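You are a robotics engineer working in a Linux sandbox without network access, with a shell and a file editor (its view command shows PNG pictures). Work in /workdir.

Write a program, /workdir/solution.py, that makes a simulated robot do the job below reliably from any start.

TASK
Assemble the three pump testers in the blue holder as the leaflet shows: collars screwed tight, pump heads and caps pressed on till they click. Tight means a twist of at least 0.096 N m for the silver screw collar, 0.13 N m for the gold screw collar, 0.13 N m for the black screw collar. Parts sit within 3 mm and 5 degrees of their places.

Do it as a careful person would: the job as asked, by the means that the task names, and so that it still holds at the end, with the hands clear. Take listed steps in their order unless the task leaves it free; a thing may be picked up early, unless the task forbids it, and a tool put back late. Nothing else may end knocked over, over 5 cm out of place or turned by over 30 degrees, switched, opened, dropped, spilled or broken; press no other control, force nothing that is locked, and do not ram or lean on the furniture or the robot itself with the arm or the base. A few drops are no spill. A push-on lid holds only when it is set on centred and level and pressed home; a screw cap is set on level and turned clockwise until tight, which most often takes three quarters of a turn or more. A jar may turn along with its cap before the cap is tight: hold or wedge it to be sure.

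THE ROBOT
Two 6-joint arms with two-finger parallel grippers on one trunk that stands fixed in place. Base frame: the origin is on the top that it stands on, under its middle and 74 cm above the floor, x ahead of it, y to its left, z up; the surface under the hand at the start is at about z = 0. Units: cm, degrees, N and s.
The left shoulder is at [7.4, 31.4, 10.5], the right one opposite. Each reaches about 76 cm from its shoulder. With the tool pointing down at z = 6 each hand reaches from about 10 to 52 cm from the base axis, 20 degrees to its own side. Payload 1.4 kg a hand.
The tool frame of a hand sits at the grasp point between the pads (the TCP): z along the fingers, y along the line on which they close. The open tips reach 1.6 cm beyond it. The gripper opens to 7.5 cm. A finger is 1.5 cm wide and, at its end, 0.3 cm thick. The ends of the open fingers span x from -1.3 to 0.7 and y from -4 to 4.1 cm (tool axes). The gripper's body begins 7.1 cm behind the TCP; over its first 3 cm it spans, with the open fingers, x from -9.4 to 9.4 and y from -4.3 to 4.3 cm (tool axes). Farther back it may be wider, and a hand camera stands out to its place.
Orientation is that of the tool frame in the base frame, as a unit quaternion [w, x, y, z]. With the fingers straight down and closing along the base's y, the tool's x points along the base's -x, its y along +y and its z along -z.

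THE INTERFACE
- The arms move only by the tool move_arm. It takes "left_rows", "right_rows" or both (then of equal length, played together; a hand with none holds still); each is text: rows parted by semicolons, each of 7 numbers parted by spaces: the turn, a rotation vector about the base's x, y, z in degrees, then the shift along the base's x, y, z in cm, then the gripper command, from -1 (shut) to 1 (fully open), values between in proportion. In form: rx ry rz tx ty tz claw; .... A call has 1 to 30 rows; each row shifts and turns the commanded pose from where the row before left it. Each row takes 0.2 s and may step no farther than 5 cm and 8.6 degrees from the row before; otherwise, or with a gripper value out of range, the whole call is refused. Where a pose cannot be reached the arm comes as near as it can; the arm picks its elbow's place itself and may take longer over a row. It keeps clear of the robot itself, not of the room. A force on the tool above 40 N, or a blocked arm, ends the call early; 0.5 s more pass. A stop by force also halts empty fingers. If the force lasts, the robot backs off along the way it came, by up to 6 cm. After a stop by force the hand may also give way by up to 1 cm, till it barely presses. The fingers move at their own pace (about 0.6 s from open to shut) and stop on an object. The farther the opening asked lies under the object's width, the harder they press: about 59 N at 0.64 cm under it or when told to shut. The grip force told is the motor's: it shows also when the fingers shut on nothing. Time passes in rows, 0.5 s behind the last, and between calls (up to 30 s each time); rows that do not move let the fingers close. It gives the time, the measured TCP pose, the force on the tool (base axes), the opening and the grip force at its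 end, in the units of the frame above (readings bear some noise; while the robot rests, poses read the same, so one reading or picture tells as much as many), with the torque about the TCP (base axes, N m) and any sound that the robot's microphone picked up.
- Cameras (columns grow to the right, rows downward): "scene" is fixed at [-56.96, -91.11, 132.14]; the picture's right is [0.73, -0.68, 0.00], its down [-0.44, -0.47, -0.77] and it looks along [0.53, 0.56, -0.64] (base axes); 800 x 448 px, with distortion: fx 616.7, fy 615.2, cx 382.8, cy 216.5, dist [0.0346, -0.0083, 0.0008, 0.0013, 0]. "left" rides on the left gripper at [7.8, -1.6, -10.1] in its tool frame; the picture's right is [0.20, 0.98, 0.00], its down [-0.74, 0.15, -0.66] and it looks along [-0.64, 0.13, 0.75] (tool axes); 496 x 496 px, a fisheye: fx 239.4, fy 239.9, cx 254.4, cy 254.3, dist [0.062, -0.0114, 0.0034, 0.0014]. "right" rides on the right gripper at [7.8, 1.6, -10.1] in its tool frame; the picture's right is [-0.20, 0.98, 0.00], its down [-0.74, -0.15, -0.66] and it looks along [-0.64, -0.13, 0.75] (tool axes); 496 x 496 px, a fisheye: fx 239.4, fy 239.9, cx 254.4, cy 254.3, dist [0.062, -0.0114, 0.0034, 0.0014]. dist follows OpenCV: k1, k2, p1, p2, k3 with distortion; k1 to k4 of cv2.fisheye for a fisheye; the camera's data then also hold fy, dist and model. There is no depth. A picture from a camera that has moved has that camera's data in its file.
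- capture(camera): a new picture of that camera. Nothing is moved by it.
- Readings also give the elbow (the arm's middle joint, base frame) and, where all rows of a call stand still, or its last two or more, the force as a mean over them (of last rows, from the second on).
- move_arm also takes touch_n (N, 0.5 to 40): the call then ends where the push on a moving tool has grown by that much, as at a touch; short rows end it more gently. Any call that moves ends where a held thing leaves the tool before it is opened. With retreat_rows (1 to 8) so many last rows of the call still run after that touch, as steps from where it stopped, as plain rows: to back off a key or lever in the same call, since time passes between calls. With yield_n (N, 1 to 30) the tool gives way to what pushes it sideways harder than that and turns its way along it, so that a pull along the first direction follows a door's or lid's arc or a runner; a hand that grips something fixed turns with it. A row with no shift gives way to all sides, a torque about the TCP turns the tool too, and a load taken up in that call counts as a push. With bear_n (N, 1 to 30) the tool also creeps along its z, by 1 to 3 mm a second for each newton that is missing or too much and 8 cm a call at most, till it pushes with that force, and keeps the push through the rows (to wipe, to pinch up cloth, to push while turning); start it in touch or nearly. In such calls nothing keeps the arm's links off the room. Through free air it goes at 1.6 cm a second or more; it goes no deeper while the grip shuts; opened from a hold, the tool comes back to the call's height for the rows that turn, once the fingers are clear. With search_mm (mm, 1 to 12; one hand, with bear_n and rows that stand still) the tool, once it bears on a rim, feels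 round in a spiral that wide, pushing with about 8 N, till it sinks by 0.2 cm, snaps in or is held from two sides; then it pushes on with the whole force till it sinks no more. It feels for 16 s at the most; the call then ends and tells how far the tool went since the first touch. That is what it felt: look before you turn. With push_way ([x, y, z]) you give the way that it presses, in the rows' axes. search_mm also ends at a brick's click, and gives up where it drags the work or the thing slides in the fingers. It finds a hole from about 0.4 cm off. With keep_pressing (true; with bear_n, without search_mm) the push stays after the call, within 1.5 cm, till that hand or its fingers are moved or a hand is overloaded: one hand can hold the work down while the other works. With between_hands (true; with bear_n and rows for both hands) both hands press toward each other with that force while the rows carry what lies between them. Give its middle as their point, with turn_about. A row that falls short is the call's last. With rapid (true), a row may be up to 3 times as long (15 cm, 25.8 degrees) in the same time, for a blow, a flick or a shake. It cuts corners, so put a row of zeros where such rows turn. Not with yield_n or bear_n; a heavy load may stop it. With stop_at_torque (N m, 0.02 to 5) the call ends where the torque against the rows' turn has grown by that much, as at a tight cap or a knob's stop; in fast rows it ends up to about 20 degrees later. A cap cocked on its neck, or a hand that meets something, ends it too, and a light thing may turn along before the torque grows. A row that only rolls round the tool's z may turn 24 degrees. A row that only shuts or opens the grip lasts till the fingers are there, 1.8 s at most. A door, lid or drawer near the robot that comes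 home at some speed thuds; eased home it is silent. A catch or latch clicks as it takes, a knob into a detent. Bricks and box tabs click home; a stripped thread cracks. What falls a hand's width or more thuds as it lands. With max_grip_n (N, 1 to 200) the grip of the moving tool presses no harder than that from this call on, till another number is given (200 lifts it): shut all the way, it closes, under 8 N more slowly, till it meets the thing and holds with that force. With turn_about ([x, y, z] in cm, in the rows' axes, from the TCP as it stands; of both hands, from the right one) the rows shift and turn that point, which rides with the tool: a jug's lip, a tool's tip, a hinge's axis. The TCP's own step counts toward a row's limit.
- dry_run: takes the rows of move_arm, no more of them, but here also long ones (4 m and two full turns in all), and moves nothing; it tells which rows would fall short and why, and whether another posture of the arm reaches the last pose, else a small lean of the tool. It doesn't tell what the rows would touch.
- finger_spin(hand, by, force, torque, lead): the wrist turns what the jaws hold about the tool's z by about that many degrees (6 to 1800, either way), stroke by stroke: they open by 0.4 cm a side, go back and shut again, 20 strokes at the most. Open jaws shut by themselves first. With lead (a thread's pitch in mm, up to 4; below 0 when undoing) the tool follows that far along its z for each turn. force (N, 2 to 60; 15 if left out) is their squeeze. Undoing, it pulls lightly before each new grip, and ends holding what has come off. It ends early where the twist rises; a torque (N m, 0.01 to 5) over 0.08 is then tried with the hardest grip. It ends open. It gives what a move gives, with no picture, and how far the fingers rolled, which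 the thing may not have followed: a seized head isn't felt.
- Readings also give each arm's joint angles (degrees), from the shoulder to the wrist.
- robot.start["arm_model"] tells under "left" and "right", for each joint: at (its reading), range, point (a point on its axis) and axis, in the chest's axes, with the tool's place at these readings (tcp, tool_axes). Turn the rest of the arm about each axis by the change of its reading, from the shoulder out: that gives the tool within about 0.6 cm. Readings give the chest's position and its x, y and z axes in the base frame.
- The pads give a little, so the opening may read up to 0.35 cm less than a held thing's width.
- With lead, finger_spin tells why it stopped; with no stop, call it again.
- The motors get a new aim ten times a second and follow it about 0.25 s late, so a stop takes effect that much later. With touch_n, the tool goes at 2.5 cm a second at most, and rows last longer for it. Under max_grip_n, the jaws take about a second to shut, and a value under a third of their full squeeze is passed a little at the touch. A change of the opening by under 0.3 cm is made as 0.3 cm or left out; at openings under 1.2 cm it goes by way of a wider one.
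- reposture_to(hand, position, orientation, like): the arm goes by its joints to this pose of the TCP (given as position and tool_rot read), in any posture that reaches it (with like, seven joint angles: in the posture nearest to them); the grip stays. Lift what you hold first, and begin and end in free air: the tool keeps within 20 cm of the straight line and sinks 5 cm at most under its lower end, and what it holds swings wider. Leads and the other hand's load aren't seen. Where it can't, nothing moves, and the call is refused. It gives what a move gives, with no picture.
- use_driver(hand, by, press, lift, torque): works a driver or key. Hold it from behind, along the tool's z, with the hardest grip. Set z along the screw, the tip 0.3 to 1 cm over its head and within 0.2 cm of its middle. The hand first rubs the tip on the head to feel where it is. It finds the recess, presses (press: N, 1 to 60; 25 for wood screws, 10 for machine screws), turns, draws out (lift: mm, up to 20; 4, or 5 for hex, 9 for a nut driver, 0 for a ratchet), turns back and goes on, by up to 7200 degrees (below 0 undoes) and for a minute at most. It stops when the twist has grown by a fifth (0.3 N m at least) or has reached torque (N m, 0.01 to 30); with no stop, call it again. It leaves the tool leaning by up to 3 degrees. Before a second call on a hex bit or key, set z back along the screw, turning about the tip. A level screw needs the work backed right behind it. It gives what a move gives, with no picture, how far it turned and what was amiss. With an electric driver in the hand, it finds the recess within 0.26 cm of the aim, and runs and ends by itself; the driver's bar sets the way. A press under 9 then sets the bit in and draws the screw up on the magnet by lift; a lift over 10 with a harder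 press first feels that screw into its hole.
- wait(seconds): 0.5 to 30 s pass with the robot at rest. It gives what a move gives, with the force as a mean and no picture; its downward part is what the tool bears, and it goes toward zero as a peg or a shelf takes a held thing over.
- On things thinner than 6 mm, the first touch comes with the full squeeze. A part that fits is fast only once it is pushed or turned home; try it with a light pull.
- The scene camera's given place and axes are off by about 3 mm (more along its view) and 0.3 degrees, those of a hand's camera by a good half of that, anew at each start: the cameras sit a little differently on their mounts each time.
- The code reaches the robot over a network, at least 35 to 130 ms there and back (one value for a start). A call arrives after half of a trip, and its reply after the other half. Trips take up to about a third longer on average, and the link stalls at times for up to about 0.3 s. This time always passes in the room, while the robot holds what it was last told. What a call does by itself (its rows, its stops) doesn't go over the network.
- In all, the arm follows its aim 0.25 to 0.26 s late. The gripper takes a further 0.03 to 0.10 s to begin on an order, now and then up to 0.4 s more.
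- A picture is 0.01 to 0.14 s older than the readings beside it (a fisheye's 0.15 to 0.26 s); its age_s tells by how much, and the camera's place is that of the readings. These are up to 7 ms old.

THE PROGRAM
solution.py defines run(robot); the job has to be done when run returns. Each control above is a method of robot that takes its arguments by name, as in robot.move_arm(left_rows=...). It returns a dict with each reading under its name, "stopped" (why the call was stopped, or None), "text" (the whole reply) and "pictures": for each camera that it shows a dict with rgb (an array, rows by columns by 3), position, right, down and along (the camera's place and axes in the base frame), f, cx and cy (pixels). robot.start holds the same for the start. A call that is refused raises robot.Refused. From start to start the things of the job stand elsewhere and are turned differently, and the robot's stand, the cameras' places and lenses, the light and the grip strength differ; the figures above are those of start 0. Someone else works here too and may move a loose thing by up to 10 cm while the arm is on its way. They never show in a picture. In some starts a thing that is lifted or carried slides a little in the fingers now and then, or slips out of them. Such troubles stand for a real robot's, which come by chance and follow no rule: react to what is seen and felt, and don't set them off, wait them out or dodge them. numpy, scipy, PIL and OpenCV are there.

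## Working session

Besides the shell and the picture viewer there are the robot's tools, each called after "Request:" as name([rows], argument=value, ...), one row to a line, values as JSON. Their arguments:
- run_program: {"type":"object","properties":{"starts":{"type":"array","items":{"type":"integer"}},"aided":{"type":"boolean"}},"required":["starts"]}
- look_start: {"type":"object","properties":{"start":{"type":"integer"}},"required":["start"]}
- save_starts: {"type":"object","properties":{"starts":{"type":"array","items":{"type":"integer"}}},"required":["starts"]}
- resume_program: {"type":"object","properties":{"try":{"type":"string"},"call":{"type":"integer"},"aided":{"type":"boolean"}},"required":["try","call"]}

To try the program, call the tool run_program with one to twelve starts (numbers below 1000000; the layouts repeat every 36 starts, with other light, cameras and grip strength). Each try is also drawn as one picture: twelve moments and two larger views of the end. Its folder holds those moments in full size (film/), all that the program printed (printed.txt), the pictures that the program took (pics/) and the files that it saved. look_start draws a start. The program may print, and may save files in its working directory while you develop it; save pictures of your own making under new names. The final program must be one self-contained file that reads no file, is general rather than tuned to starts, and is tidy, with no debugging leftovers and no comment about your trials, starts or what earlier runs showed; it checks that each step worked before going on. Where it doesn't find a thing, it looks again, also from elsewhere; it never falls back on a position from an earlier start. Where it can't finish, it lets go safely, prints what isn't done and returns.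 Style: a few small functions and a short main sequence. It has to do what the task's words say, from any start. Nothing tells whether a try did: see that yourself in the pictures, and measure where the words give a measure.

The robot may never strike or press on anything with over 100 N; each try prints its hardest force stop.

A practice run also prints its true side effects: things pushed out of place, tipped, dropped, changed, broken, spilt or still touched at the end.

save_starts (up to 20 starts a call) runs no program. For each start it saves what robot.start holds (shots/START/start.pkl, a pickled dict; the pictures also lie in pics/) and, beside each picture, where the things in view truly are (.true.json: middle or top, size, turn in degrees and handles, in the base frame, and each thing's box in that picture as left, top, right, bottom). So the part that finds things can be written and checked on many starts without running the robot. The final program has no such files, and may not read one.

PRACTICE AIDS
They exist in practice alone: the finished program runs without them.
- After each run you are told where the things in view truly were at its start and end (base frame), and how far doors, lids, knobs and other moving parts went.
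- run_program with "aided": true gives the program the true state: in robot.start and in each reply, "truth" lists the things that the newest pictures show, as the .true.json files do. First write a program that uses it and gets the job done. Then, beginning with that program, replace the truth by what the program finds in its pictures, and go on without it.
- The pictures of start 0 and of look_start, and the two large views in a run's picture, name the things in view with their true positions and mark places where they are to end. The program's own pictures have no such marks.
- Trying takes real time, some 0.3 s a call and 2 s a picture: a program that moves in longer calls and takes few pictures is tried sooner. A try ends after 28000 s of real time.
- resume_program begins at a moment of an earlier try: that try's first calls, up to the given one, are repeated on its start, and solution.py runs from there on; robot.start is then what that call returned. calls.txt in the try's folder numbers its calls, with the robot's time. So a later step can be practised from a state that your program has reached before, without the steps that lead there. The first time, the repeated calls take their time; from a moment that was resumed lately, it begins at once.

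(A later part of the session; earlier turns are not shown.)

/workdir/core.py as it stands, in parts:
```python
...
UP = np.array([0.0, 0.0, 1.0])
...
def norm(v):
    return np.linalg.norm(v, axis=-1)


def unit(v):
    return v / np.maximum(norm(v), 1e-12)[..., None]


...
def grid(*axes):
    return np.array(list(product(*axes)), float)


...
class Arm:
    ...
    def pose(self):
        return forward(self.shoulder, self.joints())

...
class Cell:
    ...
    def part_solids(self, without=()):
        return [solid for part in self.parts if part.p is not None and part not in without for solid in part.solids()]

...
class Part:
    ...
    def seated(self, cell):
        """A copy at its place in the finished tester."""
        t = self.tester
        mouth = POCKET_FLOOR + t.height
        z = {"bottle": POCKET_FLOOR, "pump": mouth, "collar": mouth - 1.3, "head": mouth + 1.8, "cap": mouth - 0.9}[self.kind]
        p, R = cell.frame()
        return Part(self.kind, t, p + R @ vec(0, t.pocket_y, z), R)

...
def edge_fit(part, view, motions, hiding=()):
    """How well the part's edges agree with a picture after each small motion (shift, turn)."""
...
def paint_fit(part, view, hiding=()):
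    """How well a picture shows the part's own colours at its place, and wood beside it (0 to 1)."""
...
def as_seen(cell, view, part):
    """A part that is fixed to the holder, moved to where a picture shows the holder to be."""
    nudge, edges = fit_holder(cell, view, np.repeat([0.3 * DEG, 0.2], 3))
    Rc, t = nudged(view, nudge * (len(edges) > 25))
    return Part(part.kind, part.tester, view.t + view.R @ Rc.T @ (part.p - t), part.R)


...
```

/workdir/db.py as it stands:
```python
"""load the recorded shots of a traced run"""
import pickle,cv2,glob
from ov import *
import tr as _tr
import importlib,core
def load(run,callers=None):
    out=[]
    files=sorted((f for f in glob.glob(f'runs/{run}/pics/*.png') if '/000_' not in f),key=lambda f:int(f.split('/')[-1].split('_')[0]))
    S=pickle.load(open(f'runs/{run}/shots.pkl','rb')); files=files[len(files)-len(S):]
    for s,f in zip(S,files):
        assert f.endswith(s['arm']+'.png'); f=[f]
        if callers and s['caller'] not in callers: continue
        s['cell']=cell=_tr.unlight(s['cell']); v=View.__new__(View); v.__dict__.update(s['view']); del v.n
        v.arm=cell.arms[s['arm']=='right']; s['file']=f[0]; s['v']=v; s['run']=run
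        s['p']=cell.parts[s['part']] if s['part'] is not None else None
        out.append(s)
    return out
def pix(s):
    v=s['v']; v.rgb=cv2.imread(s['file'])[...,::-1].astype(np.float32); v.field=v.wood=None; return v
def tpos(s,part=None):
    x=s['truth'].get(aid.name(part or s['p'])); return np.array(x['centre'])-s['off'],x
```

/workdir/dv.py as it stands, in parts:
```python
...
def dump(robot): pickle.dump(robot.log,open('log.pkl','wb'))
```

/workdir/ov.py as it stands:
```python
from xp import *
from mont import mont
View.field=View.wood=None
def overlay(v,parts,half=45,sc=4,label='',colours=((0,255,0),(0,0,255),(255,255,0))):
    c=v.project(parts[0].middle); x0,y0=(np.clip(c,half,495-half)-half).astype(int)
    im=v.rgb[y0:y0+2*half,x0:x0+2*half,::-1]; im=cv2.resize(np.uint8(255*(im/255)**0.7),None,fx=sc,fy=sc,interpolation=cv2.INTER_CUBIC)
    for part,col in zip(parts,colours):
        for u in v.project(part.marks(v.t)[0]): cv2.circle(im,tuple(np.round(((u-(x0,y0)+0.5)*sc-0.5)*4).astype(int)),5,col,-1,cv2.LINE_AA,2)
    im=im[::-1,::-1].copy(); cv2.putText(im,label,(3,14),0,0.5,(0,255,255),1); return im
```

View /workdir/runs/033_start76/film.png

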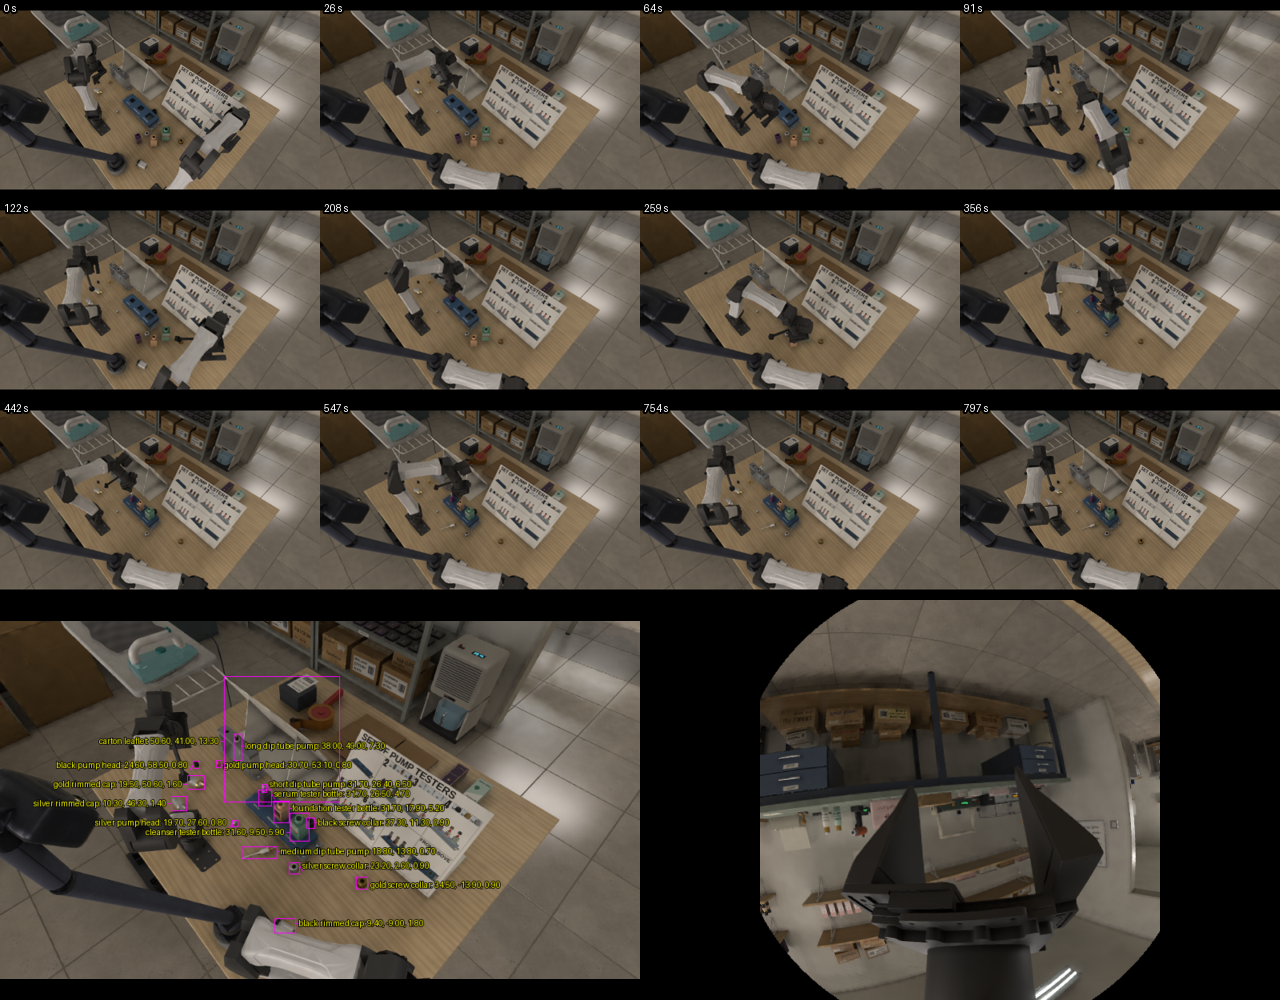

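```bash
cd /workdir && for f in runs/03[1-3]_*/trace.txt; do grep -B2 "SLID" $f | grep -v "^--" | sed "s|^|$(basename $(dirname $f)) |" | cut -c1-215; done | grep -v SLID | head -80
```

```text
031_start42 [760 1285]   fit check_hold serum head score 0.19 paint 0.22 moved [-0.07  0.06 -0.23] rot [-0.42  0.41 -0.01] T-B [-0.19 -0.32  0.22] (along -0.36 across 0.09) tilt 1/1
031_start42 [760 1285]   fit check_hold serum head score 0.30 paint 0.07 moved [0.13 0.13 0.67] rot [ 17.19 -16.83   0.38] T-B [-0.38 -0.39 -0.68] (along -0.54 across -0.01) tilt 1/24
031_start42 [763 1289]   fit check_hold serum head score 0.24 paint 0.26 moved [ 0.08 -0.01  0.07] rot [-1.91  0.25 -0.03] T-B [-0.19 -0.68 -0.47] (along -0.70 across -0.11) tilt 24/2
031_start42 [763 1289]   fit check_hold serum head score 0.45 paint 0.18 moved [0.01 0.03 0.59] rot [-20.11   2.61  -0.37] T-B [-0.12 -0.72 -0.98] (along -0.73 across -0.04) tilt 24/20
031_start42 [766 1292]   fit check_hold serum head score 0.30 paint 0.02 moved [ 0.11 -0.05  0.08] rot [-0.63  0.36 -0.01] T-B [-0.35 -0.31 -1.28] (along -0.44 across -0.17) tilt 4/2
031_start42 [766 1292]   fit check_hold serum head score 0.38 paint 0.18 moved [0.13 0.23 0.12] rot [-16.92   9.56  -0.34] T-B [-0.37 -0.6  -1.31] (along -0.70 across -0.05) tilt 4/20
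031_start46 [1050 1822]   fit check_hold foundation head score 0.20 paint 0.65 moved [-0.05  0.05  0.19] rot [ 2.94 -0.8  -0.01] T-B [-0.05  0.22  0.18] (along -0.20 across 0.11) tilt 2/5
031_start46 [1050 1822]   fit check_hold foundation head score 0.35 paint 0.61 moved [-0.01 -0.04  0.79] rot [-3.68  1.    0.02] T-B [-0.09  0.3  -0.42] (along -0.27 across 0.16) tilt 2/2
031_start46 [1053 1824]   fit check_hold foundation head score 0.33 paint 0.61 moved [ 0.03 -0.01  0.06] rot [ 1.24 -0.34 -0.  ] T-B [-0.1   0.28 -0.47] (along -0.24 across 0.17) tilt 5/2
031_start46 [1053 1824]   fit check_hold foundation head score 0.50 paint 0.50 moved [-0.02 -0.07  1.04] rot [22.23 -6.16 -0.01] T-B [-0.06  0.34 -1.45] (along -0.31 across 0.14) tilt 5/24
031_start62 [173 323]   fit check_hold foundation bottle score 0.32 paint 0.35 moved [0.04 0.05 0.23] rot [1.71 0.02 0.01] T-B [-0.12  0.35  0.33] (along 0.35 across -0.11) tilt 1/2
031_start62 [173 323]   fit check_hold foundation bottle score 0.40 paint 0.41 moved [ 0.   -0.13  0.43] rot [-4.75 -0.05 -0.02] T-B [-0.08  0.52  0.13] (along 0.52 across -0.07) tilt 1/5
031_start62 [919 1596]   fit check_hold cleanser head score 0.25 paint 0.56 moved [-0.02  0.03 -0.01] rot [1.16 2.82 0.01] T-B [-0.33 -0.    0.11] (along 0.30 across -0.13) tilt 1/3
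031_start62 [919 1596]   fit check_hold cleanser head score 0.32 paint 0.55 moved [-0.04  0.02  0.  ] rot [2.11 5.11 0.02] T-B [-0.3   0.01  0.1 ] (along 0.28 across -0.11) tilt 1/6
031_start62 [1085 1910]   fit check_hold cleanser head score 0.20 paint 0.43 moved [0.03 0.03 0.18] rot [ 2.14  2.17 -0.  ] T-B [-0.21  0.23 -0.38] (along 0.31 across 0.02) tilt 179/2
031_start62 [1085 1910]   fit check_hold cleanser head score 0.31 paint 0.47 moved [ 0.  -0.  -0.4] rot [ 0.88  0.89 -0.  ] T-B [-0.18  0.26  0.2 ] (along 0.30 across 0.06) tilt 179/1
031_start67 [205 358]   fit check_hold serum bottle score 0.40 paint 0.59 moved [-0.03 -0.06 -0.07] rot [-0.01  2.41  0.02] T-B [-0.1  -0.14 -0.27] (along 0.10 across -0.15) tilt 0/4
031_start67 [205 358]   fit check_hold serum bottle score 0.51 paint 0.60 moved [ 0.01  0.   -0.34] rot [ 0.   -0.75 -0.01] T-B [-0.14 -0.21  0.  ] (along 0.14 across -0.20) tilt 0/1
031_start67 [855 1416]   fit check_hold cleanser head score 0.22 paint 0.62 moved [0.01 0.02 0.  ] rot [ 1.1  -1.91  0.01] T-B [-0.25 -0.01  0.29] (along -0.22 across -0.11) tilt 2/3
031_start67 [855 1416]   fit check_hold cleanser head score 0.52 paint 0.61 moved [ 0.03  0.01 -0.41] rot [ 2.11 -3.65  0.02] T-B [-0.26 -0.01  0.71] (along -0.23 across -0.12) tilt 2/5
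031_start72 [771 1287]   fit check_hold serum head score 0.21 paint 0.53 moved [ 0.02 -0.03  0.11] rot [-0.4   0.69 -0.  ] T-B [-0.37 -0.21  0.18] (along 0.43 across -0.00) tilt 1/1
031_start72 [771 1287]   fit check_hold serum head score 0.31 paint 0.54 moved [-0.01 -0.01  0.15] rot [-1.53  2.65 -0.  ] T-B [-0.34 -0.24  0.14] (along 0.41 across -0.04) tilt 1/3
032_start46 [983 1770]   fit has_slid serum cap score 0.26 paint 0.21 moved [0.01 0.   0.24] rot [-0.41 -0.08  0.  ] T-B [-0.58 -0.09 -0.08] (along 0.02 across -0.58) tilt 90/91
032_start46 [983 1770]   fit has_slid serum cap score 0.43 paint 0.21 moved [ 0.   -0.    0.59] rot [-2.7  -0.52  0.01] T-B [-0.56 -0.09 -0.43] (along 0.02 across -0.57) tilt 90/93
032_start62 [182 339]   fit has_slid foundation bottle score 0.35 paint 0.37 moved [0.02 0.04 0.23] rot [ 1.5 -0.   0. ] T-B [-0.09  0.35  0.37] (along 0.35 across -0.09) tilt 1/1
032_start62 [182 339]   fit has_slid foundation bottle score 0.43 paint 0.40 moved [-0.   -0.07  0.37] rot [-2.75  0.   -0.01] T-B [-0.07  0.46  0.22] (along 0.46 across -0.07) tilt 1/3
032_start62 [186 344]   fit has_slid foundation bottle score 0.35 paint 0.45 moved [-0.06 -0.04  0.08] rot [-1.92  0.01 -0.01] T-B [-0.03  0.55  0.09] (along 0.55 across -0.04) tilt 2/3
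032_start62 [186 344]   fit has_slid foundation bottle score 0.44 paint 0.45 moved [ 0.    0.11 -0.02] rot [ 5.53 -0.04  0.04] T-B [-0.1   0.4   0.19] (along 0.40 across -0.10) tilt 2/5
033_start41 [167 303]   fit has_slid serum bottle score 0.36 paint 0.62 moved [ 0.01  0.05 -0.11] rot [ 2.62 -0.01 -0.01] T-B [-0.22  0.44  0.47] (along 0.44 across -0.22) tilt 1/3
033_start41 [167 303]   fit has_slid serum bottle score 0.61 paint 0.42 moved [0.   0.11 0.41] rot [ 6.06 -0.03 -0.01] T-B [-0.21  0.38 -0.05] (along 0.38 across -0.21) tilt 1/7
033_start62 [238 446]   fit has_slid foundation bottle score 0.25 paint 0.31 moved [0.12 0.08 0.06] rot [ 2.62 -0.01 -0.02] T-B [-0.05  0.32  0.68] (along 0.32 across -0.06) tilt 0/3
033_start62 [238 446]   fit has_slid foundation bottle score 0.35 paint 0.38 moved [-0.   -0.1   0.75] rot [-3.53  0.01  0.02] T-B [ 0.07  0.5  -0.01] (along 0.50 across 0.07) tilt 0/4
033_start73 [142 273]   fit has_slid foundation bottle score 0.32 paint 0.40 moved [ 0.04 -0.    0.09] rot [0. 0. 0.] T-B [-0.13  0.39  0.38] (along 0.39 across -0.13) tilt 1/0
033_start73 [142 273]   fit has_slid foundation bottle score 0.44 paint 0.44 moved [-0.   -0.13  0.47] rot [-4.47  0.02 -0.  ] T-B [-0.09  0.52  0.  ] (along 0.52 across -0.09) tilt 1/4
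033_start75 [108 205]   fit has_slid cleanser bottle score 0.28 paint 0.64 moved [ 0.02  0.11 -0.12] rot [ 2.84 -0.01 -0.06] T-B [-0.31  0.5   0.75] (along 0.49 across -0.33) tilt 2/5
033_start75 [108 205]   fit has_slid cleanser bottle score 0.39 paint 0.64 moved [0.   0.17 0.39] rot [ 4.47 -0.01 -0.1 ] T-B [-0.29  0.43  0.24] (along 0.43 across -0.30) tilt 2/6
033_start76 [289 484]   fit has_slid foundation pump score 0.27 paint 0.60 moved [-0.12  0.11 -0.06] rot [1.86 0.5  0.01] T-B [-0.06 -0.17  0.04] (along -0.15 across -0.11) tilt 2/2
033_start76 [289 484]   fit has_slid foundation pump score 0.35 paint 0.61 moved [ 0.16 -0.59  0.23] rot [-8.17 -2.21 -0.03] T-B [-0.35  0.53 -0.25] (along 0.60 across -0.20) tilt 2/8
033_start79 [113 209]   fit has_slid serum bottle score 0.25 paint 0.06 moved [ 0.02  0.03 -0.09] rot [ 1.71 -0.01  0.  ] T-B [ 0.03 -0.42 -2.23] (along 0.42 across -0.03) tilt 3/1
033_start79 [113 209]   fit has_slid serum bottle score 0.42 paint 0.61 moved [-0.   -0.09 -2.6 ] rot [-5.78  0.04 -0.01] T-B [ 0.05 -0.31  0.29] (along 0.31 across -0.05) tilt 3/6
033_start81 [157 285]   fit has_slid cleanser bottle score 0.35 paint 0.51 moved [-0.    0.04 -0.01] rot [0. 0. 0.] T-B [-0.12 -0.02 -0.46] (along 0.12 across -0.02) tilt 2/1
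033_start81 [157 285]   fit has_slid cleanser bottle score 0.53 paint 0.54 moved [ 0.09  0.   -0.58] rot [ 0.01 -2.28 -0.02] T-B [-0.21  0.02  0.11] (along 0.21 across 0.02) tilt 2/2
033_start81 [1086 1924]   fit has_slid cleanser cap score 0.37 paint 0.57 moved [0.04 0.04 0.02] rot [ 2.94 -0.81 -0.02] T-B [-0.16 -0.2  -0.06] (along 0.23 across 0.11) tilt 3/3
033_start81 [1086 1924]   fit has_slid cleanser cap score 0.46 paint 0.59 moved [0.05 0.18 0.08] rot [ 9.7  -2.67 -0.07] T-B [-0.17 -0.33 -0.11] (along 0.36 across 0.07) tilt 3/10
```

```bash
cd /workdir && grep -v "settle\|line \|look \|grip\|   lower" runs/033_start73/trace.txt | sed -n '/PICK foundation bottle/,/DONE/p' | cut -c1-200 | head -50;  grep -v "settle\|line \|look \|grip\|   lower" runs/033_start79/trace.txt | sed -n '/PICK serum bottle/,/DONE/p' | cut -c1-200 | awk '{ if ($0 ~ /PECK/ && n++>8 && $0 ~ /False/) next; print }' | grep -v "fit has_slid.*score 0.[0-9]* paint.*xxx" | head -60
```

```text
[95 154] PICK foundation bottle left at [ 11.25 -10.14   4.6 ] grasp 0 pitch 15 spin 90 score 0.99  T-B [0.07 0.1  0.  ] tilt 0/0
[96 189]    travel right [ 19.27 -47.56  21.49] miss [-0.19 -0.23 -0.17] q [-54.82 -41.12 118.39  52.01  89.12   2.  ]
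[97 194]    travel left [11.33 -9.93 11.87] miss [-0.25 -0.05 -0.18] q [-80.25  23.99  75.6   66.31  98.72  27.39]
[99 196]   fit locate foundation bottle score 0.53 paint 0.67 moved [-0.1  -0.22  0.  ] rot [0.   0.   2.34] T-B [0.16 0.32 0.  ] (along 0.36 across 0.05) tilt 0/0
[99 196]   orient foundation bottle 2.1
[104 205]   fit measure_hold foundation bottle score 0.40 paint 0.61 moved [0.11 0.33 0.  ] rot [0. 0. 0.] T-B [ 0.09  0.01 -0.  ] (along 0.04 across 0.09) tilt 1/0
[104 205]   HOLD foundation bottle held [ 1.73 -0.    6.93] T-B [0.18 0.28 0.11] (along 0.32 across 0.09) tilt 1/0
[106 210]    travel left [30.82 17.99 12.74] miss [ 0.07 -0.28  0.35] q [-24.08   0.97 102.89  70.92 104.69  64.1 ]
[108 212]   fit has_slid foundation bottle score 0.47 paint 0.50 moved [0.02 0.   0.14] rot [0. 0. 0.] T-B [-0.21  0.22  0.41] (along 0.22 across -0.22) tilt 1/1
[108 212]   fit has_slid foundation bottle score 0.54 paint 0.53 moved [-0.    0.02  0.35] rot [ 0.75  0.   -0.01] T-B [-0.2  0.2  0.2] (along 0.20 across -0.20) tilt 1/2
[112 217]   as_seen gauge shift [ 0.09 -0.03  0.2 ] edges 86 
[112 217]   lean [0. 0.]
[134 260]   GAUGE foundation bottle e -0.68 TRUE [ 0.1  -0.24  3.3 ] tilt 1
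[140 272]   PECK foundation bottle gate 2.60 -> -1.39 True at [-0.02  0.11] TRUE [0.  0.  1.2] tilt 1
[142 273]   fit has_slid foundation bottle score 0.32 paint 0.40 moved [ 0.04 -0.    0.09] rot [0. 0. 0.] T-B [-0.13  0.39  0.38] (along 0.39 across -0.13) tilt 1/0
[142 273]   fit has_slid foundation bottle score 0.44 paint 0.44 moved [-0.   -0.13  0.47] rot [-4.47  0.02 -0.  ] T-B [-0.09  0.52  0.  ] (along 0.52 across -0.09) tilt 1/4
[142 273]   SLID
[142 273]   INSERTED foundation bottle False left e -0.68 at [-0.97  0.12  1.02] hops 0 TRUE [0.  0.  1.2] tilt 1
[144 276]    travel left [30.81 17.95 12.27] miss [-0.03  0.11 -0.1 ] q [-26.11   0.69 103.29  70.3  101.81  62.8 ]
[146 277]   fit has_slid foundation bottle score 0.48 paint 0.51 moved [ 0.03  0.06 -0.1 ] rot [ 3.05 -0.02  0.03] T-B [-0.12  0.37  0.2 ] (along 0.37 across -0.12) tilt 3/2
[146 277]   fit has_slid foundation bottle score 0.50 paint 0.51 moved [ 0.    0.11 -0.14] rot [ 5.25 -0.03  0.05] T-B [-0.09  0.32  0.23] (along 0.32 across -0.09) tilt 3/4
[150 283]   as_seen gauge shift [ 0.08 -0.01  0.2 ] edges 79 
[150 283]   lean [0. 0.]
[157 296]   GAUGE foundation bottle e -0.27 TRUE [ 0.3  -0.04  3.1 ] tilt 4
[161 304]   PECK foundation bottle gate 2.60 -> -0.09 False at [-0.07  0.18] TRUE [ 0.2  -0.07  2.5 ] tilt 4
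[166 314]   PECK foundation bottle gate 2.60 -> -0.10 False at [-0.29  0.22] TRUE [0.   0.03 2.5 ] tilt 4
[168 315]   fit has_slid foundation bottle score 0.44 paint 0.48 moved [ 0.03  0.06 -0.09] rot [3.05 0.   0.03] T-B [-0.16  0.39  0.16] (along 0.39 across -0.16) tilt 4/3
[168 315]   fit has_slid foundation bottle score 0.47 paint 0.49 moved [-0.    0.15 -0.04] rot [7.03 0.01 0.08] T-B [-0.13  0.31  0.11] (along 0.31 across -0.13) tilt 4/7
[173 325]   PECK foundation bottle gate 2.60 -> -0.09 False at [0.17 0.16] TRUE [ 0.4  -0.08  2.6 ] tilt 4
[178 334]   PECK foundation bottle gate 2.60 -> 0.01 False at [-0.19  0.38] TRUE [0.1  0.23 2.7 ] tilt 4
[183 344]   PECK foundation bottle gate 2.60 -> -0.11 False at [-0.19  0.09] TRUE [ 0.1  -0.16  2.5 ] tilt 4
[188 353]   PECK foundation bottle gate 2.60 -> -0.12 False at [0.06 0.19] TRUE [0.3  0.02 2.5 ] tilt 4
[190 354]   fit has_slid foundation bottle score 0.46 paint 0.49 moved [ 0.03  0.06 -0.06] rot [3.05 0.01 0.03] T-B [-0.15  0.34  0.14] (along 0.34 across -0.15) tilt 4/3
[190 354]   fit has_slid foundation bottle score 0.48 paint 0.49 moved [-0.    0.15 -0.02] rot [7.22 0.02 0.06] T-B [-0.12  0.26  0.1 ] (along 0.26 across -0.12) tilt 4/7
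[194 362]   PECK foundation bottle gate 2.60 -> 0.07 False at [ 0.   -0.16] TRUE [ 0.2  -0.29  2.7 ] tilt 4
[198 370]   PECK foundation bottle gate 2.60 -> -0.00 False at [-0.39  0.34] TRUE [-0.1   0.22  2.7 ] tilt 4
[203 379]   PECK foundation bottle gate 2.60 -> 0.05 False at [-0.39 -0.08] TRUE [-0.2  -0.27  2.7 ] tilt 4
[208 389]   PECK foundation bottle gate 2.60 -> -0.12 False at [0.29 0.22] TRUE [0.5  0.02 2.6 ] tilt 4
[210 390]   fit has_slid foundation bottle score 0.44 paint 0.49 moved [ 0.04  0.06 -0.06] rot [3.05 0.   0.02] T-B [-0.2   0.3   0.25] (along 0.30 across -0.20) tilt 4/3
[210 390]   fit has_slid foundation bottle score 0.47 paint 0.49 moved [-0.    0.15 -0.01] rot [7.25 0.   0.06] T-B [-0.16  0.21  0.19] (along 0.21 across -0.16) tilt 4/7
[215 400]   PECK foundation bottle gate 2.60 -> -0.11 False at [0.24 0.08] TRUE [ 0.5  -0.16  2.6 ] tilt 4
[222 414]   PECK foundation bottle gate 2.60 -> -1.24 True at [-0.49  0.16] TRUE [-0.3  0.   1.4] tilt 4
[224 415]   fit has_slid foundation bottle score 0.47 paint 0.46 moved [ 0.04  0.03 -0.04] rot [ 1.5  -0.    0.01] T-B [-0.17  0.35  0.14] (along 0.35 across -0.17) tilt 4/2
[224 415]   fit has_slid foundation bottle score 0.44 paint 0.46 moved [ 0.    0.03 -0.02] rot [ 1.25 -0.    0.  ] T-B [-0.13  0.36  0.12] (along 0.36 across -0.13) tilt 4/1
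[227 421]   INSERTED foundation bottle True left e -0.27 at [-0.74  0.15  0.05] hops 11 TRUE [-0.2  0.   0.4] tilt 4
[228 422]    push release f 0 at [30.91 17.3   7.55] miss [-0.    0.   -0.02] rot [ 0.02  0.03 -0.  ] F [-2.   1.1 -3.5] w 3.49 
[232 426]   as_seen shows shift [ 0.14 -0.01  0.18] edges 112 
[232 426]   fit shows foundation bottle score 0.51 paint 0.32 moved [0.1  0.02 0.02] rot [0. 0. 0.] T-B [ 0.01 -0.16 -0.2 ] (along -0.16 across 0.01) tilt 0/0
[232 426] DONE foundation bottle hops 11 time 272 T-B [0.1 0.  0. ] tilt 0/0
[99 150] PICK serum bottle right at [ 13.75 -48.04   4.1 ] grasp 0 pitch 15 spin 90 score 0.99  T-B [0.29 0.3  0.  ] tilt 0/0
[100 185]    travel right [ 13.94 -47.9   10.87] miss [-0.15 -0.16 -0.27] q [-64.42 -16.92 121.26  75.59 104.32  82.  ]
[102 186]   fit locate serum bottle score 0.58 paint 0.31 moved [0.08 0.31 0.  ] rot [0.   0.   1.41] T-B [ 0.21 -0.01  0.  ] (along 0.17 across 0.13) tilt 0/0
[102 186]   orient serum bottle 2.0
[108 198]   fit measure_hold serum bottle score 0.57 paint 0.42 moved [-0.19 -0.01 -0.  ] rot [0. 0. 0.] T-B [0.33 0.06 0.  ] (along 0.30 across 0.15) tilt 1/0
[108 198]   HOLD serum bottle held [ 1.19 -0.1   5.71] T-B [ 0.23 -0.02 -0.05] (along 0.17 across 0.15) tilt 1/0
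[111 208]    travel right [ 31.82 -13.86  11.42] miss [-0.18  0.22 -0.42] q [ 30.62   5.52  99.42  69.2   77.39 -56.  ]
[113 209]   fit has_slid serum bottle score 0.25 paint 0.06 moved [ 0.02  0.03 -0.09] rot [ 1.71 -0.01  0.  ] T-B [ 0.03 -0.42 -2.23] (along 0.42 across -0.03) tilt 3/1
[113 209]   fit has_slid serum bottle score 0.42 paint 0.61 moved [-0.   -0.09 -2.6 ] rot [-5.78  0.04 -0.01] T-B [ 0.05 -0.31  0.29] (along 0.31 across -0.05) tilt 3/6
[113 209]   SLID
[114 211]    travel right [ 31.83 -14.22  13.98] miss [0.11 0.11 1.05] q [ 27.81   4.36  98.36  70.9   72.09 -58.4 ]
[116 212]   fit has_slid serum bottle score 0.53 paint 0.61 moved [-0.   -0.03  0.04] rot [-0.56  0.    0.01] T-B [ 0.03 -0.05  0.21] (along 0.05 across -0.02) tilt 6/2
[116 212]   fit has_slid serum bottle score 0.53 paint 0.61 moved [-0.   -0.05  0.04] rot [-0.75  0.    0.02] T-B [ 0.03 -0.03  0.21] (along 0.03 across -0.02) tilt 6/2
[120 217]   as_seen gauge shift [-0.11  0.02  0.09] edges 77 
[120 217]   lean [0. 0.]
[127 230]   GAUGE serum bottle e -0.13 TRUE [-0.1   0.06  3.5 ] tilt 7
[132 241]   PECK serum bottle gate 2.60 -> -0.18 False at [-0.11 -0.23] TRUE [-0.2  -0.24  2.6 ] tilt 8
[137 250]   PECK serum bottle gate 2.60 -> -0.20 False at [-0.33 -0.2 ] TRUE [-0.4  -0.24  2.6 ] tilt 8
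[139 251]   fit has_slid serum bottle score 0.42 paint 0.60 moved [ 0.   -0.03  0.02] rot [-0.56 -0.   -0.01] T-B [ 0.1  -0.2   0.22] (along 0.20 across -0.10) tilt 8/1
[139 251]   fit has_slid serum bottle score 0.44 paint 0.60 moved [ 0.   -0.18 -0.02] rot [-2.97 -0.01 -0.03] T-B [ 0.1  -0.06  0.26] (along 0.06 across -0.10) tilt 8/3
[145 264]   PECK serum bottle gate 2.60 -> -0.18 False at [ 0.04 -0.24] TRUE [-0.   -0.24  2.6 ] tilt 8
[151 276]   PECK serum bottle gate 2.60 -> -0.25 False at [-0.25  0.12] TRUE [-0.3   0.07  2.6 ] tilt 8
[157 288]   PECK serum bottle gate 2.60 -> -0.19 False at [-0.14 -0.36] TRUE [-0.2  -0.34  2.6 ] tilt 8
[163 299]   PECK serum bottle gate 2.60 -> -0.22 False at [0.03 0.02] TRUE [0.   0.06 2.6 ] tilt 8
[165 300]   fit has_slid serum bottle score 0.52 paint 0.61 moved [-0.02 -0.02  0.  ] rot [-0.35  0.   -0.  ] T-B [ 0.03 -0.25  0.26] (along 0.25 across -0.03) tilt 8/1
[165 300]   fit has_slid serum bottle score 0.51 paint 0.61 moved [ 0.   -0.02  0.02] rot [-0.28  0.   -0.  ] T-B [ 0.01 -0.25  0.25] (along 0.25 across -0.01) tilt 8/1
[171 313]   PECK serum bottle gate 2.60 -> -0.18 False at [ 0.09 -0.49] TRUE [ 0.   -0.54  2.6 ] tilt 7
[176 322]   PECK serum bottle gate 2.60 -> -0.25 False at [-0.42  0.06] TRUE [-0.5   0.07  2.6 ] tilt 7
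[182 334]   PECK serum bottle gate 2.60 -> -0.21 False at [-0.36 -0.21] TRUE [-0.4  -0.23  2.6 ] tilt 7
[189 345]   fit has_slid serum bottle score 0.49 paint 0.61 moved [0.04 0.04 0.05] rot [ 0.73 -0.    0.  ] T-B [-0.03 -0.28  0.19] (along 0.28 across 0.03) tilt 7/1
[189 345]   fit has_slid serum bottle score 0.48 paint 0.61 moved [0.   0.06 0.04] rot [ 0.97 -0.    0.01] T-B [ 0.01 -0.3   0.2 ] (along 0.30 across -0.01) tilt 7/1
[216 395]   fit has_slid serum bottle score 0.44 paint 0.60 moved [ 0.   -0.14  0.03] rot [-2.41 -0.01 -0.03] T-B [ 0.06 -0.05  0.28] (along 0.05 across -0.06) tilt 8/2
[216 395]   fit has_slid serum bottle score 0.44 paint 0.60 moved [ 0.   -0.14  0.03] rot [-2.28 -0.01 -0.02] T-B [ 0.06 -0.06  0.28] (along 0.06 across -0.06) tilt 8/2
[239 438]   fit has_slid serum bottle score 0.45 paint 0.61 moved [ 0.07  0.08 -0.03] rot [ 1.29 -0.    0.01] T-B [ 0.07 -0.39  0.29] (along 0.39 across -0.07) tilt 8/2
[239 438]   fit has_slid serum bottle score 0.43 paint 0.61 moved [0.   0.04 0.07] rot [ 0.75 -0.    0.01] T-B [ 0.14 -0.36  0.19] (along 0.36 across -0.14) tilt 8/1
[264 484]   fit has_slid serum bottle score 0.43 paint 0.61 moved [-0.01 -0.18  0.02] rot [-3.05 -0.01 -0.04] T-B [ 0.12 -0.11  0.3 ] (along 0.11 across -0.12) tilt 8/3
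[264 484]   fit has_slid serum bottle score 0.44 paint 0.60 moved [-0.    0.3  -0.04] rot [5.03 0.02 0.06] T-B [ 0.11 -0.6   0.36] (along 0.60 across -0.11) tilt 8/6
[271 498]   INSERTED serum bottle False right e -0.13 at [ 0.42 -0.11  3.22] hops 23 TRUE [ 0.5  -0.11  3.6 ] tilt 7
[273 501]    travel right [ 31.83 -14.22  13.98] miss [0.22 0.04 0.06] q [ 27.08   2.5   98.31  71.61  70.81 -59.4 ]
[275 502]   fit has_slid serum bottle score 0.43 paint 0.61 moved [0.03 0.02 0.07] rot [ 0.35  0.   -0.  ] T-B [ 0.07 -0.35  0.19] (along 0.35 across -0.06) tilt 7/1
[275 502]   fit has_slid serum bottle score 0.41 paint 0.53 moved [ 0.   -0.6  -0.02] rot [-10.    -0.06   0.08] T-B [0.09 0.27 0.28] (along -0.27 across -0.09) tilt 7/10
[279 507]   as_seen gauge shift [-0.07  0.03  0.04] edges 77 
[279 507]   lean [0. 0.]
[287 522]   GAUGE serum bottle e -0.41 TRUE [-0.1  -0.04  3.1 ] tilt 7
[297 539]   fit has_slid serum bottle score 0.34 paint 0.61 moved [ 0.08  0.09 -0.01] rot [1.5  0.   0.02] T-B [-0.06 -0.38  0.29] (along 0.38 across 0.06) tilt 8/2
[297 539]   fit has_slid serum bottle score 0.35 paint 0.60 moved [ 0.   -0.23  0.04] rot [-3.81 -0.01 -0.05] T-B [ 0.02 -0.07  0.24] (along 0.07 across -0.02) tilt 8/4
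[320 582]   fit has_slid serum bottle score 0.47 paint 0.61 moved [-0.03 -0.08  0.04] rot [-1.29 -0.   -0.01] T-B [ 0.08 -0.18  0.25] (along 0.18 across -0.08) tilt 8/1
[320 582]   fit has_slid serum bottle score 0.45 paint 0.61 moved [ 0.   -0.07  0.04] rot [-1.25 -0.   -0.01] T-B [ 0.05 -0.18  0.25] (along 0.18 across -0.05) tilt 8/1
[342 624]   fit has_slid serum bottle score 0.47 paint 0.61 moved [0.05 0.06 0.05] rot [ 0.94 -0.    0.01] T-B [ 0.08 -0.34  0.27] (along 0.34 across -0.08) tilt 7/1
[342 624]   fit has_slid serum bottle score 0.45 paint 0.61 moved [0.   0.03 0.07] rot [ 0.47 -0.    0.  ] T-B [ 0.13 -0.31  0.26] (along 0.31 across -0.13) tilt 7/1
[364 664]   fit has_slid serum bottle score 0.42 paint 0.61 moved [ 0.03 -0.15  0.03] rot [-2.41  0.01 -0.02] T-B [ 0.04 -0.16  0.31] (along 0.16 across -0.04) tilt 8/2
[364 664]   fit has_slid serum bottle score 0.41 paint 0.61 moved [-0.   -0.15  0.03] rot [-2.47  0.01 -0.02] T-B [ 0.07 -0.15  0.3 ] (along 0.15 across -0.07) tilt 8/2
[384 701]   fit has_slid serum bottle score 0.38 paint 0.60 moved [0.03 0.   0.03] rot [0. 0. 0.] T-B [ 0.05 -0.27  0.31] (along 0.27 across -0.05) tilt 7/1
[384 701]   fit has_slid serum bottle score 0.37 paint 0.61 moved [ 0.   -0.02  0.05] rot [-0.28 -0.   -0.  ] T-B [ 0.08 -0.25  0.3 ] (along 0.25 across -0.08) tilt 7/1
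[404 740]   PECK serum bottle gate 2.60 -> -1.19 True at [0.45 0.31] TRUE [0.3  0.19 1.3 ] tilt 7
[406 741]   fit has_slid serum bottle score 0.35 paint 0.53 moved [-0.01 -0.18  0.04] rot [-3.05 -0.01  0.01] T-B [ 0.15 -0.08  0.23] (along 0.08 across -0.15) tilt 7/3
[406 741]   fit has_slid serum bottle score 0.36 paint 0.61 moved [-0.    0.62  0.07] rot [10.28  0.03 -0.03] T-B [ 0.14 -0.88  0.19] (along 0.88 across -0.14) tilt 7/11
[409 749]   INSERTED serum bottle True right e -0.41 at [-0.11  0.14 -0.27] hops 44 TRUE [0.1  0.19 0.1 ] tilt 4
[410 750]    push release f 0 at [ 31.61 -14.03   8.79] miss [ 0.07 -0.13 -0.06] rot [-0.31 -0.08 -0.06] F [ 1.1  1.3 -1.1] w 2.93 
[414 754]   as_seen shows shift [-0.12  0.08  0.07] edges 73 
```

```bash
cd /workdir && cat > r1.py <<'EOF'
"""has_slid estimators against the truth"""
import db,sys,glob,pickle,os
from db import *
from core import *
import core
np.set_printoptions(precision=2,suppress=True,linewidth=200)
rows=[]
for run in sys.argv[2:]:
    S=db.load(run,['has_slid']); seenn={}
    for s in S:
        arm=s['v'].arm; part=arm.part; cell=s['cell']
        if part is None: continue
        x=s['truth'].get(aid.name(part))
        if not x or x['n']<s['view']['n']-1 or abs(part.R[2,2])<0.9: continue
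        seat=part.seated(cell)
        if norm((part.p-seat.p)[:2])>2: continue
        k=seenn[str(part)]=seenn.get(str(part),0)+1
        if k>2: continue
        v=db.pix(s); p,R=arm.pose(); L=np.array([unit(np.cross(UP,R[:,1])),R[:,1],UP]); hiding=cell.part_solids([part])
        shift=as_seen(cell,v,seat).p-seat.p
        T=np.array(x['centre'])-s['off']+shift
        al=np.linspace(-0.9,0.9,25); up=np.linspace(-1.2,1.2,33); ac=np.array([-0.16,-0.08,0,0.08,0.16])
        M=np.c_[grid(al,ac,up)@L,np.zeros((len(al)*len(ac)*len(up),3))]
        sc=edge_fit(part,v,M,hiding).reshape(len(al),len(ac),len(up))
        ray=L@(v.t-part.middle)
        rows.append(dict(run=run,n=s['view']['n'],kind=part.kind,name=str(part),k=k,err=L@(T-part.middle),sc=sc.astype(np.float32),ray=ray,tilt=x['tilt'],btilt=np.degrees(np.arccos(min(1,part.R[2,2]))),paint=paint_fit(part,v)))
    print(run,len(rows),flush=True)
pickle.dump(rows,open(sys.argv[1],'wb'))
EOF
(python r1.py r1a.pkl $(ls runs | grep "^032_") > o1.txt 2>&1 &); python r1.py r1b.pkl $(ls runs | grep "^033_") | tail -1; tail -1 o1.txt
cat > r2.py <<'EOF'
import pickle,numpy as np
np.set_printoptions(precision=2,suppress=True,linewidth=200)
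rows=pickle.load(open('r1a.pkl','rb'))+pickle.load(open('r1b.pkl','rb'))
al=np.linspace(-0.9,0.9,25); up=np.linspace(-1.2,1.2,33); ac=np.array([-0.16,-0.08,0,0.08,0.16])
A,C,U=np.meshgrid(al,ac,up,indexing='ij')
for kind in('bottle','pump','collar','cap'):
    R=[r for r in rows if r['kind']==kind and abs(r['err'][2])<1.3 and r['btilt']<3.5]
    E=np.array([r['err'] for r in R]); print(kind,len(R),'prior',E.mean(0),E.std(0),'score0 %.2f min %.2f'%(np.mean([r['sc'][10:15,:,14:19].max() for r in R]),np.min([r['sc'][10:15,:,14:19].max() for r in R])))
    for name,pen in (('up',1e3*A**2),('free',0*A),('0.05',0.05*(A**2+U**2)),('0.15',0.15*(A**2+U**2)),('0.4',0.4*(A**2+U**2))):
        est=np.array([[x.flat[np.argmax(r['sc']-pen)] for x in (A,C,U)] for r in R]); D=E-est
        print('   ',name,D.mean(0),D.std(0),'max',np.abs(D).max(0))
    gain=np.array([r['sc'].max()-r['sc'][11:14,:,14:19].max() for r in R]); print('    gain pct',np.percentile(gain,[50,90,97,100]))
EOF
python r2.py
```

```text
033_start84 230
032_start67 150
bottle 119 prior [ 0.26 -0.05  0.16] [0.21 0.1  0.28] score0 0.48 min 0.25
    up [ 0.26 -0.05  0.12] [0.21 0.11 0.21] max [0.79 0.32 1.1 ]
    free [ 0.17 -0.04  0.07] [0.19 0.1  0.14] max [0.83 0.32 0.48]
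    0.05 [ 0.18 -0.04  0.08] [0.17 0.1  0.13] max [0.83 0.32 0.48]
    0.15 [ 0.18 -0.04  0.09] [0.17 0.1  0.13] max [0.83 0.4  0.5 ]
    0.4 [ 0.21 -0.05  0.12] [0.18 0.11 0.2 ] max [0.83 0.4  0.88]
    gain pct [0.01 0.15 0.19 0.33]
pump 118 prior [ 0.04 -0.17 -0.09] [0.13 0.1  0.12] score0 0.37 min 0.26
    up [ 0.04 -0.14 -0.18] [0.13 0.1  0.1 ] max [0.41 0.47 0.44]
    free [ 0.25 -0.16 -0.08] [0.55 0.14 0.29] max [1.24 0.49 0.66]
    0.05 [ 0.1  -0.14 -0.16] [0.32 0.11 0.17] max [0.93 0.45 0.51]
    0.15 [ 0.08 -0.14 -0.16] [0.23 0.1  0.13] max [0.62 0.47 0.51]
    0.4 [ 0.08 -0.14 -0.16] [0.18 0.1  0.11] max [0.48 0.47 0.44]
    gain pct [0.02 0.04 0.06 0.08]
collar 58 prior [0.19 0.01 0.14] [0.22 0.17 0.18] score0 0.54 min 0.36
    up [ 0.19 -0.    0.08] [0.22 0.15 0.16] max [0.7  0.47 0.37]
    free [ 0.06  0.02 -0.02] [0.32 0.13 0.25] max [1.07 0.31 0.78]
    0.05 [ 0.06  0.01 -0.02] [0.25 0.13 0.18] max [1.   0.31 0.67]
    0.15 [0.08 0.01 0.  ] [0.18 0.13 0.13] max [0.67 0.31 0.48]
    0.4 [0.16 0.   0.05] [0.2  0.14 0.15] max [0.8  0.47 0.42]
    gain pct [0.03 0.09 0.1  0.13]
cap 84 prior [ 0.32 -0.05  0.05] [0.29 0.18 0.18] score0 0.45 min 0.27
    up [ 0.32 -0.05  0.11] [0.29 0.18 0.2 ] max [1.21 0.48 0.91]
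    free [ 0.52 -0.04  0.16] [0.44 0.2  0.28] max [1.35 0.49 1.59]
    0.05 [ 0.49 -0.04  0.12] [0.4  0.2  0.23] max [1.33 0.44 0.92]
    0.15 [ 0.42 -0.05  0.1 ] [0.33 0.18 0.21] max [1.06 0.44 0.7 ]
    0.4 [ 0.35 -0.05  0.08] [0.31 0.18 0.2 ] max [1.21 0.44 0.69]
    gain pct [0.03 0.12 0.14 0.16]
```

```bash
cd /workdir && cat > r3.py <<'EOF'
import pickle,numpy as np
np.set_printoptions(precision=2,suppress=True,linewidth=200)
rows=pickle.load(open('r1a.pkl','rb'))+pickle.load(open('r1b.pkl','rb'))
for kind in('bottle','pump','collar','cap'):
    R=sorted([r for r in rows if r['kind']==kind and r['k']==1],key=lambda r:r['err'][2])
    print(kind,len(R))
    for r in R[:5]+R[-2:]: print('   ',r['run'],r['n'],r['name'],r['err'],r['tilt'],'%.0f'%r['btilt'],r['ray'])
    for r in sorted(R,key=lambda r:-abs(r['err'][0]))[:3]: print('  a',r['run'],r['n'],r['name'],r['err'],r['tilt'],'%.0f'%r['btilt'],r['ray'])
EOF
python r3.py; grep -h "GAUGE.*head" runs/03[23]_*/trace.txt | awk '{print $7}' | sort -n | tr '\n' ' '; grep -l "slipped" runs/*/trace.txt runs/*/printed.txt
```

```text
bottle 60
    033_start79 113 serum bottle [ 0.19  0.03 -2.23] 3 0 [10.12  1.68  9.7 ]
    033_start81 157 cleanser bottle [ 0.13  0.04 -0.52] 2 1 [10.06  1.72 10.83]
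    032_start42 111 serum bottle [-0.04  0.03 -0.33] 1 1 [10.38 -1.64  9.21]
    032_start46 195 serum bottle [-0.27  0.   -0.29] 2 1 [13.06 -1.65  4.43]
    033_start74 150 foundation bottle [ 0.08 -0.04 -0.23] 1 1 [10.57 -1.78 10.31]
    033_start62 195 foundation bottle [ 0.61 -0.14  0.93] 1 1 [11.04 -1.58  9.62]
    033_start75 246 serum bottle [0.12 0.06 1.1 ] 2 1 [ 5.19 -1.66 13.68]
  a 033_start75 108 cleanser bottle [ 0.79 -0.26  0.78] 2 2 [11.07 -1.62 10.14]
  a 033_start72 149 foundation bottle [ 0.76 -0.06  0.38] 0 0 [10.36 -1.56 10.25]
  a 033_start75 155 foundation bottle [0.7  0.04 0.09] 1 1 [11.47 -1.52  8.67]
pump 59
    032_start42 255 serum pump [ 0.05 -0.2  -0.36] 1 1 [12.16 -1.71  8.95]
    033_start72 385 cleanser pump [ 0.01 -0.28 -0.29] 1 0 [12.12 -1.5  10.81]
    032_start62 273 serum pump [-0.27 -0.16 -0.26] 2 1 [11.92 -1.64  9.47]
    033_start79 539 serum pump [ 0.03  0.   -0.25] 0 1 [11.81  1.68  9.4 ]
    032_start47 268 serum pump [-0.02 -0.13 -0.25] 0 0 [11.88 -1.48  8.98]
    033_start75 553 foundation pump [ 0.18 -0.3   0.2 ] 2 1 [12.46 -1.52  9.85]
    032_start67 325 cleanser pump [ 0.15 -0.26  0.24] 1 1 [12.4  -1.69 10.37]
  a 033_start75 596 cleanser pump [ 0.41 -0.47 -0.12] 2 0 [12.5  -1.6  10.35]
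  a 033_start79 586 cleanser pump [ 0.4   0.01 -0.09] 1 0 [12.85  1.7   8.38]
  a 033_start73 429 cleanser pump [ 0.32 -0.17  0.17] 1 1 [12.57 -1.61 10.7 ]
collar 57
    032_start42 572 cleanser collar [-0.19  0.13 -0.34] 0 0 [10.45 -1.59  9.12]
    032_start42 381 serum collar [-0.22 -0.17 -0.31] 0 0 [10.51 -1.6   9.31]
    032_start49 528 cleanser collar [-0.14  0.07 -0.22] 0 0 [10.12 -1.67  9.3 ]
    032_start44 494 foundation collar [-0.14  0.17 -0.17] 1 1 [10.53  1.84  9.27]
    033_start44 470 foundation collar [-0.12  0.12 -0.15] 1 1 [10.47  1.81  9.41]
    033_start62 579 cleanser collar [ 0.65 -0.47  0.42] 1 0 [10.61 -1.79  9.14]
    033_start75 763 foundation collar [0.7  0.   0.42] 0 1 [10.73 -1.7   8.93]
  a 033_start75 763 foundation collar [0.7  0.   0.42] 0 1 [10.73 -1.7   8.93]
  a 033_start62 579 cleanser collar [ 0.65 -0.47  0.42] 1 0 [10.61 -1.79  9.14]
  a 033_start62 468 foundation collar [0.57 0.01 0.29] 1 1 [10.54 -1.73  9.33]
cap 42
    032_start47 1009 foundation cap [ 0.01 -0.17 -0.42] 1 1 [-4.31  1.41 13.63]
    033_start74 903 cleanser cap [ 0.15 -0.4  -0.24] 1 0 [-4.61  1.42 14.04]
    033_start84 903 serum cap [ 0.47 -0.03 -0.19] 1 1 [13.1   1.5  -2.42]
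    033_start41 1010 serum cap [ 0.27 -0.06 -0.19] 2 1 [13.63 -1.65  1.03]
    033_start44 997 foundation cap [ 0.46 -0.15 -0.12] 2 2 [13.26  1.84 -2.27]
    032_start55 865 serum cap [-0.13 -0.24  0.6 ] 2 1 [-4.36 -1.63 13.7 ]
    032_start49 953 foundation cap [-0.32 -0.05  0.61] 1 1 [-4.14 -1.66 13.55]
  a 033_start75 1524 foundation cap [ 1.01 -0.37  0.28] 1 0 [13.84 -1.7   0.85]
  a 032_start46 874 foundation cap [ 0.91  0.42 -0.12] 1 0 [12.33  1.74 -4.6 ]
  a 033_start74 856 foundation cap [0.87 0.03 0.22] 0 1 [13.94 -1.84  0.93]
-0.70 -0.62 -0.55 -0.50 -0.43 -0.42 -0.40 -0.39 -0.37 -0.37 -0.36 -0.36 -0.34 -0.32 -0.32 -0.31 -0.30 -0.29 -0.28 -0.27 -0.27 -0.27 -0.24 -0.23 -0.22 -0.21 -0.20 -0.20 -0.18 -0.17 -0.15 -0.14 -0.13 -0.10 -0.10 -0.09 -0.08 -0.07 -0.06 -0.06 -0.06 -0.06 -0.04 -0.04 -0.03 -0.02 0.03 0.03 0.04 0.06 0.07 0.15 1.50 2.55 3.23 runs/030_start37/trace.txt
runs/030_start62/trace.txt
runs/030_start37/printed.txt
runs/030_start62/printed.txt
```

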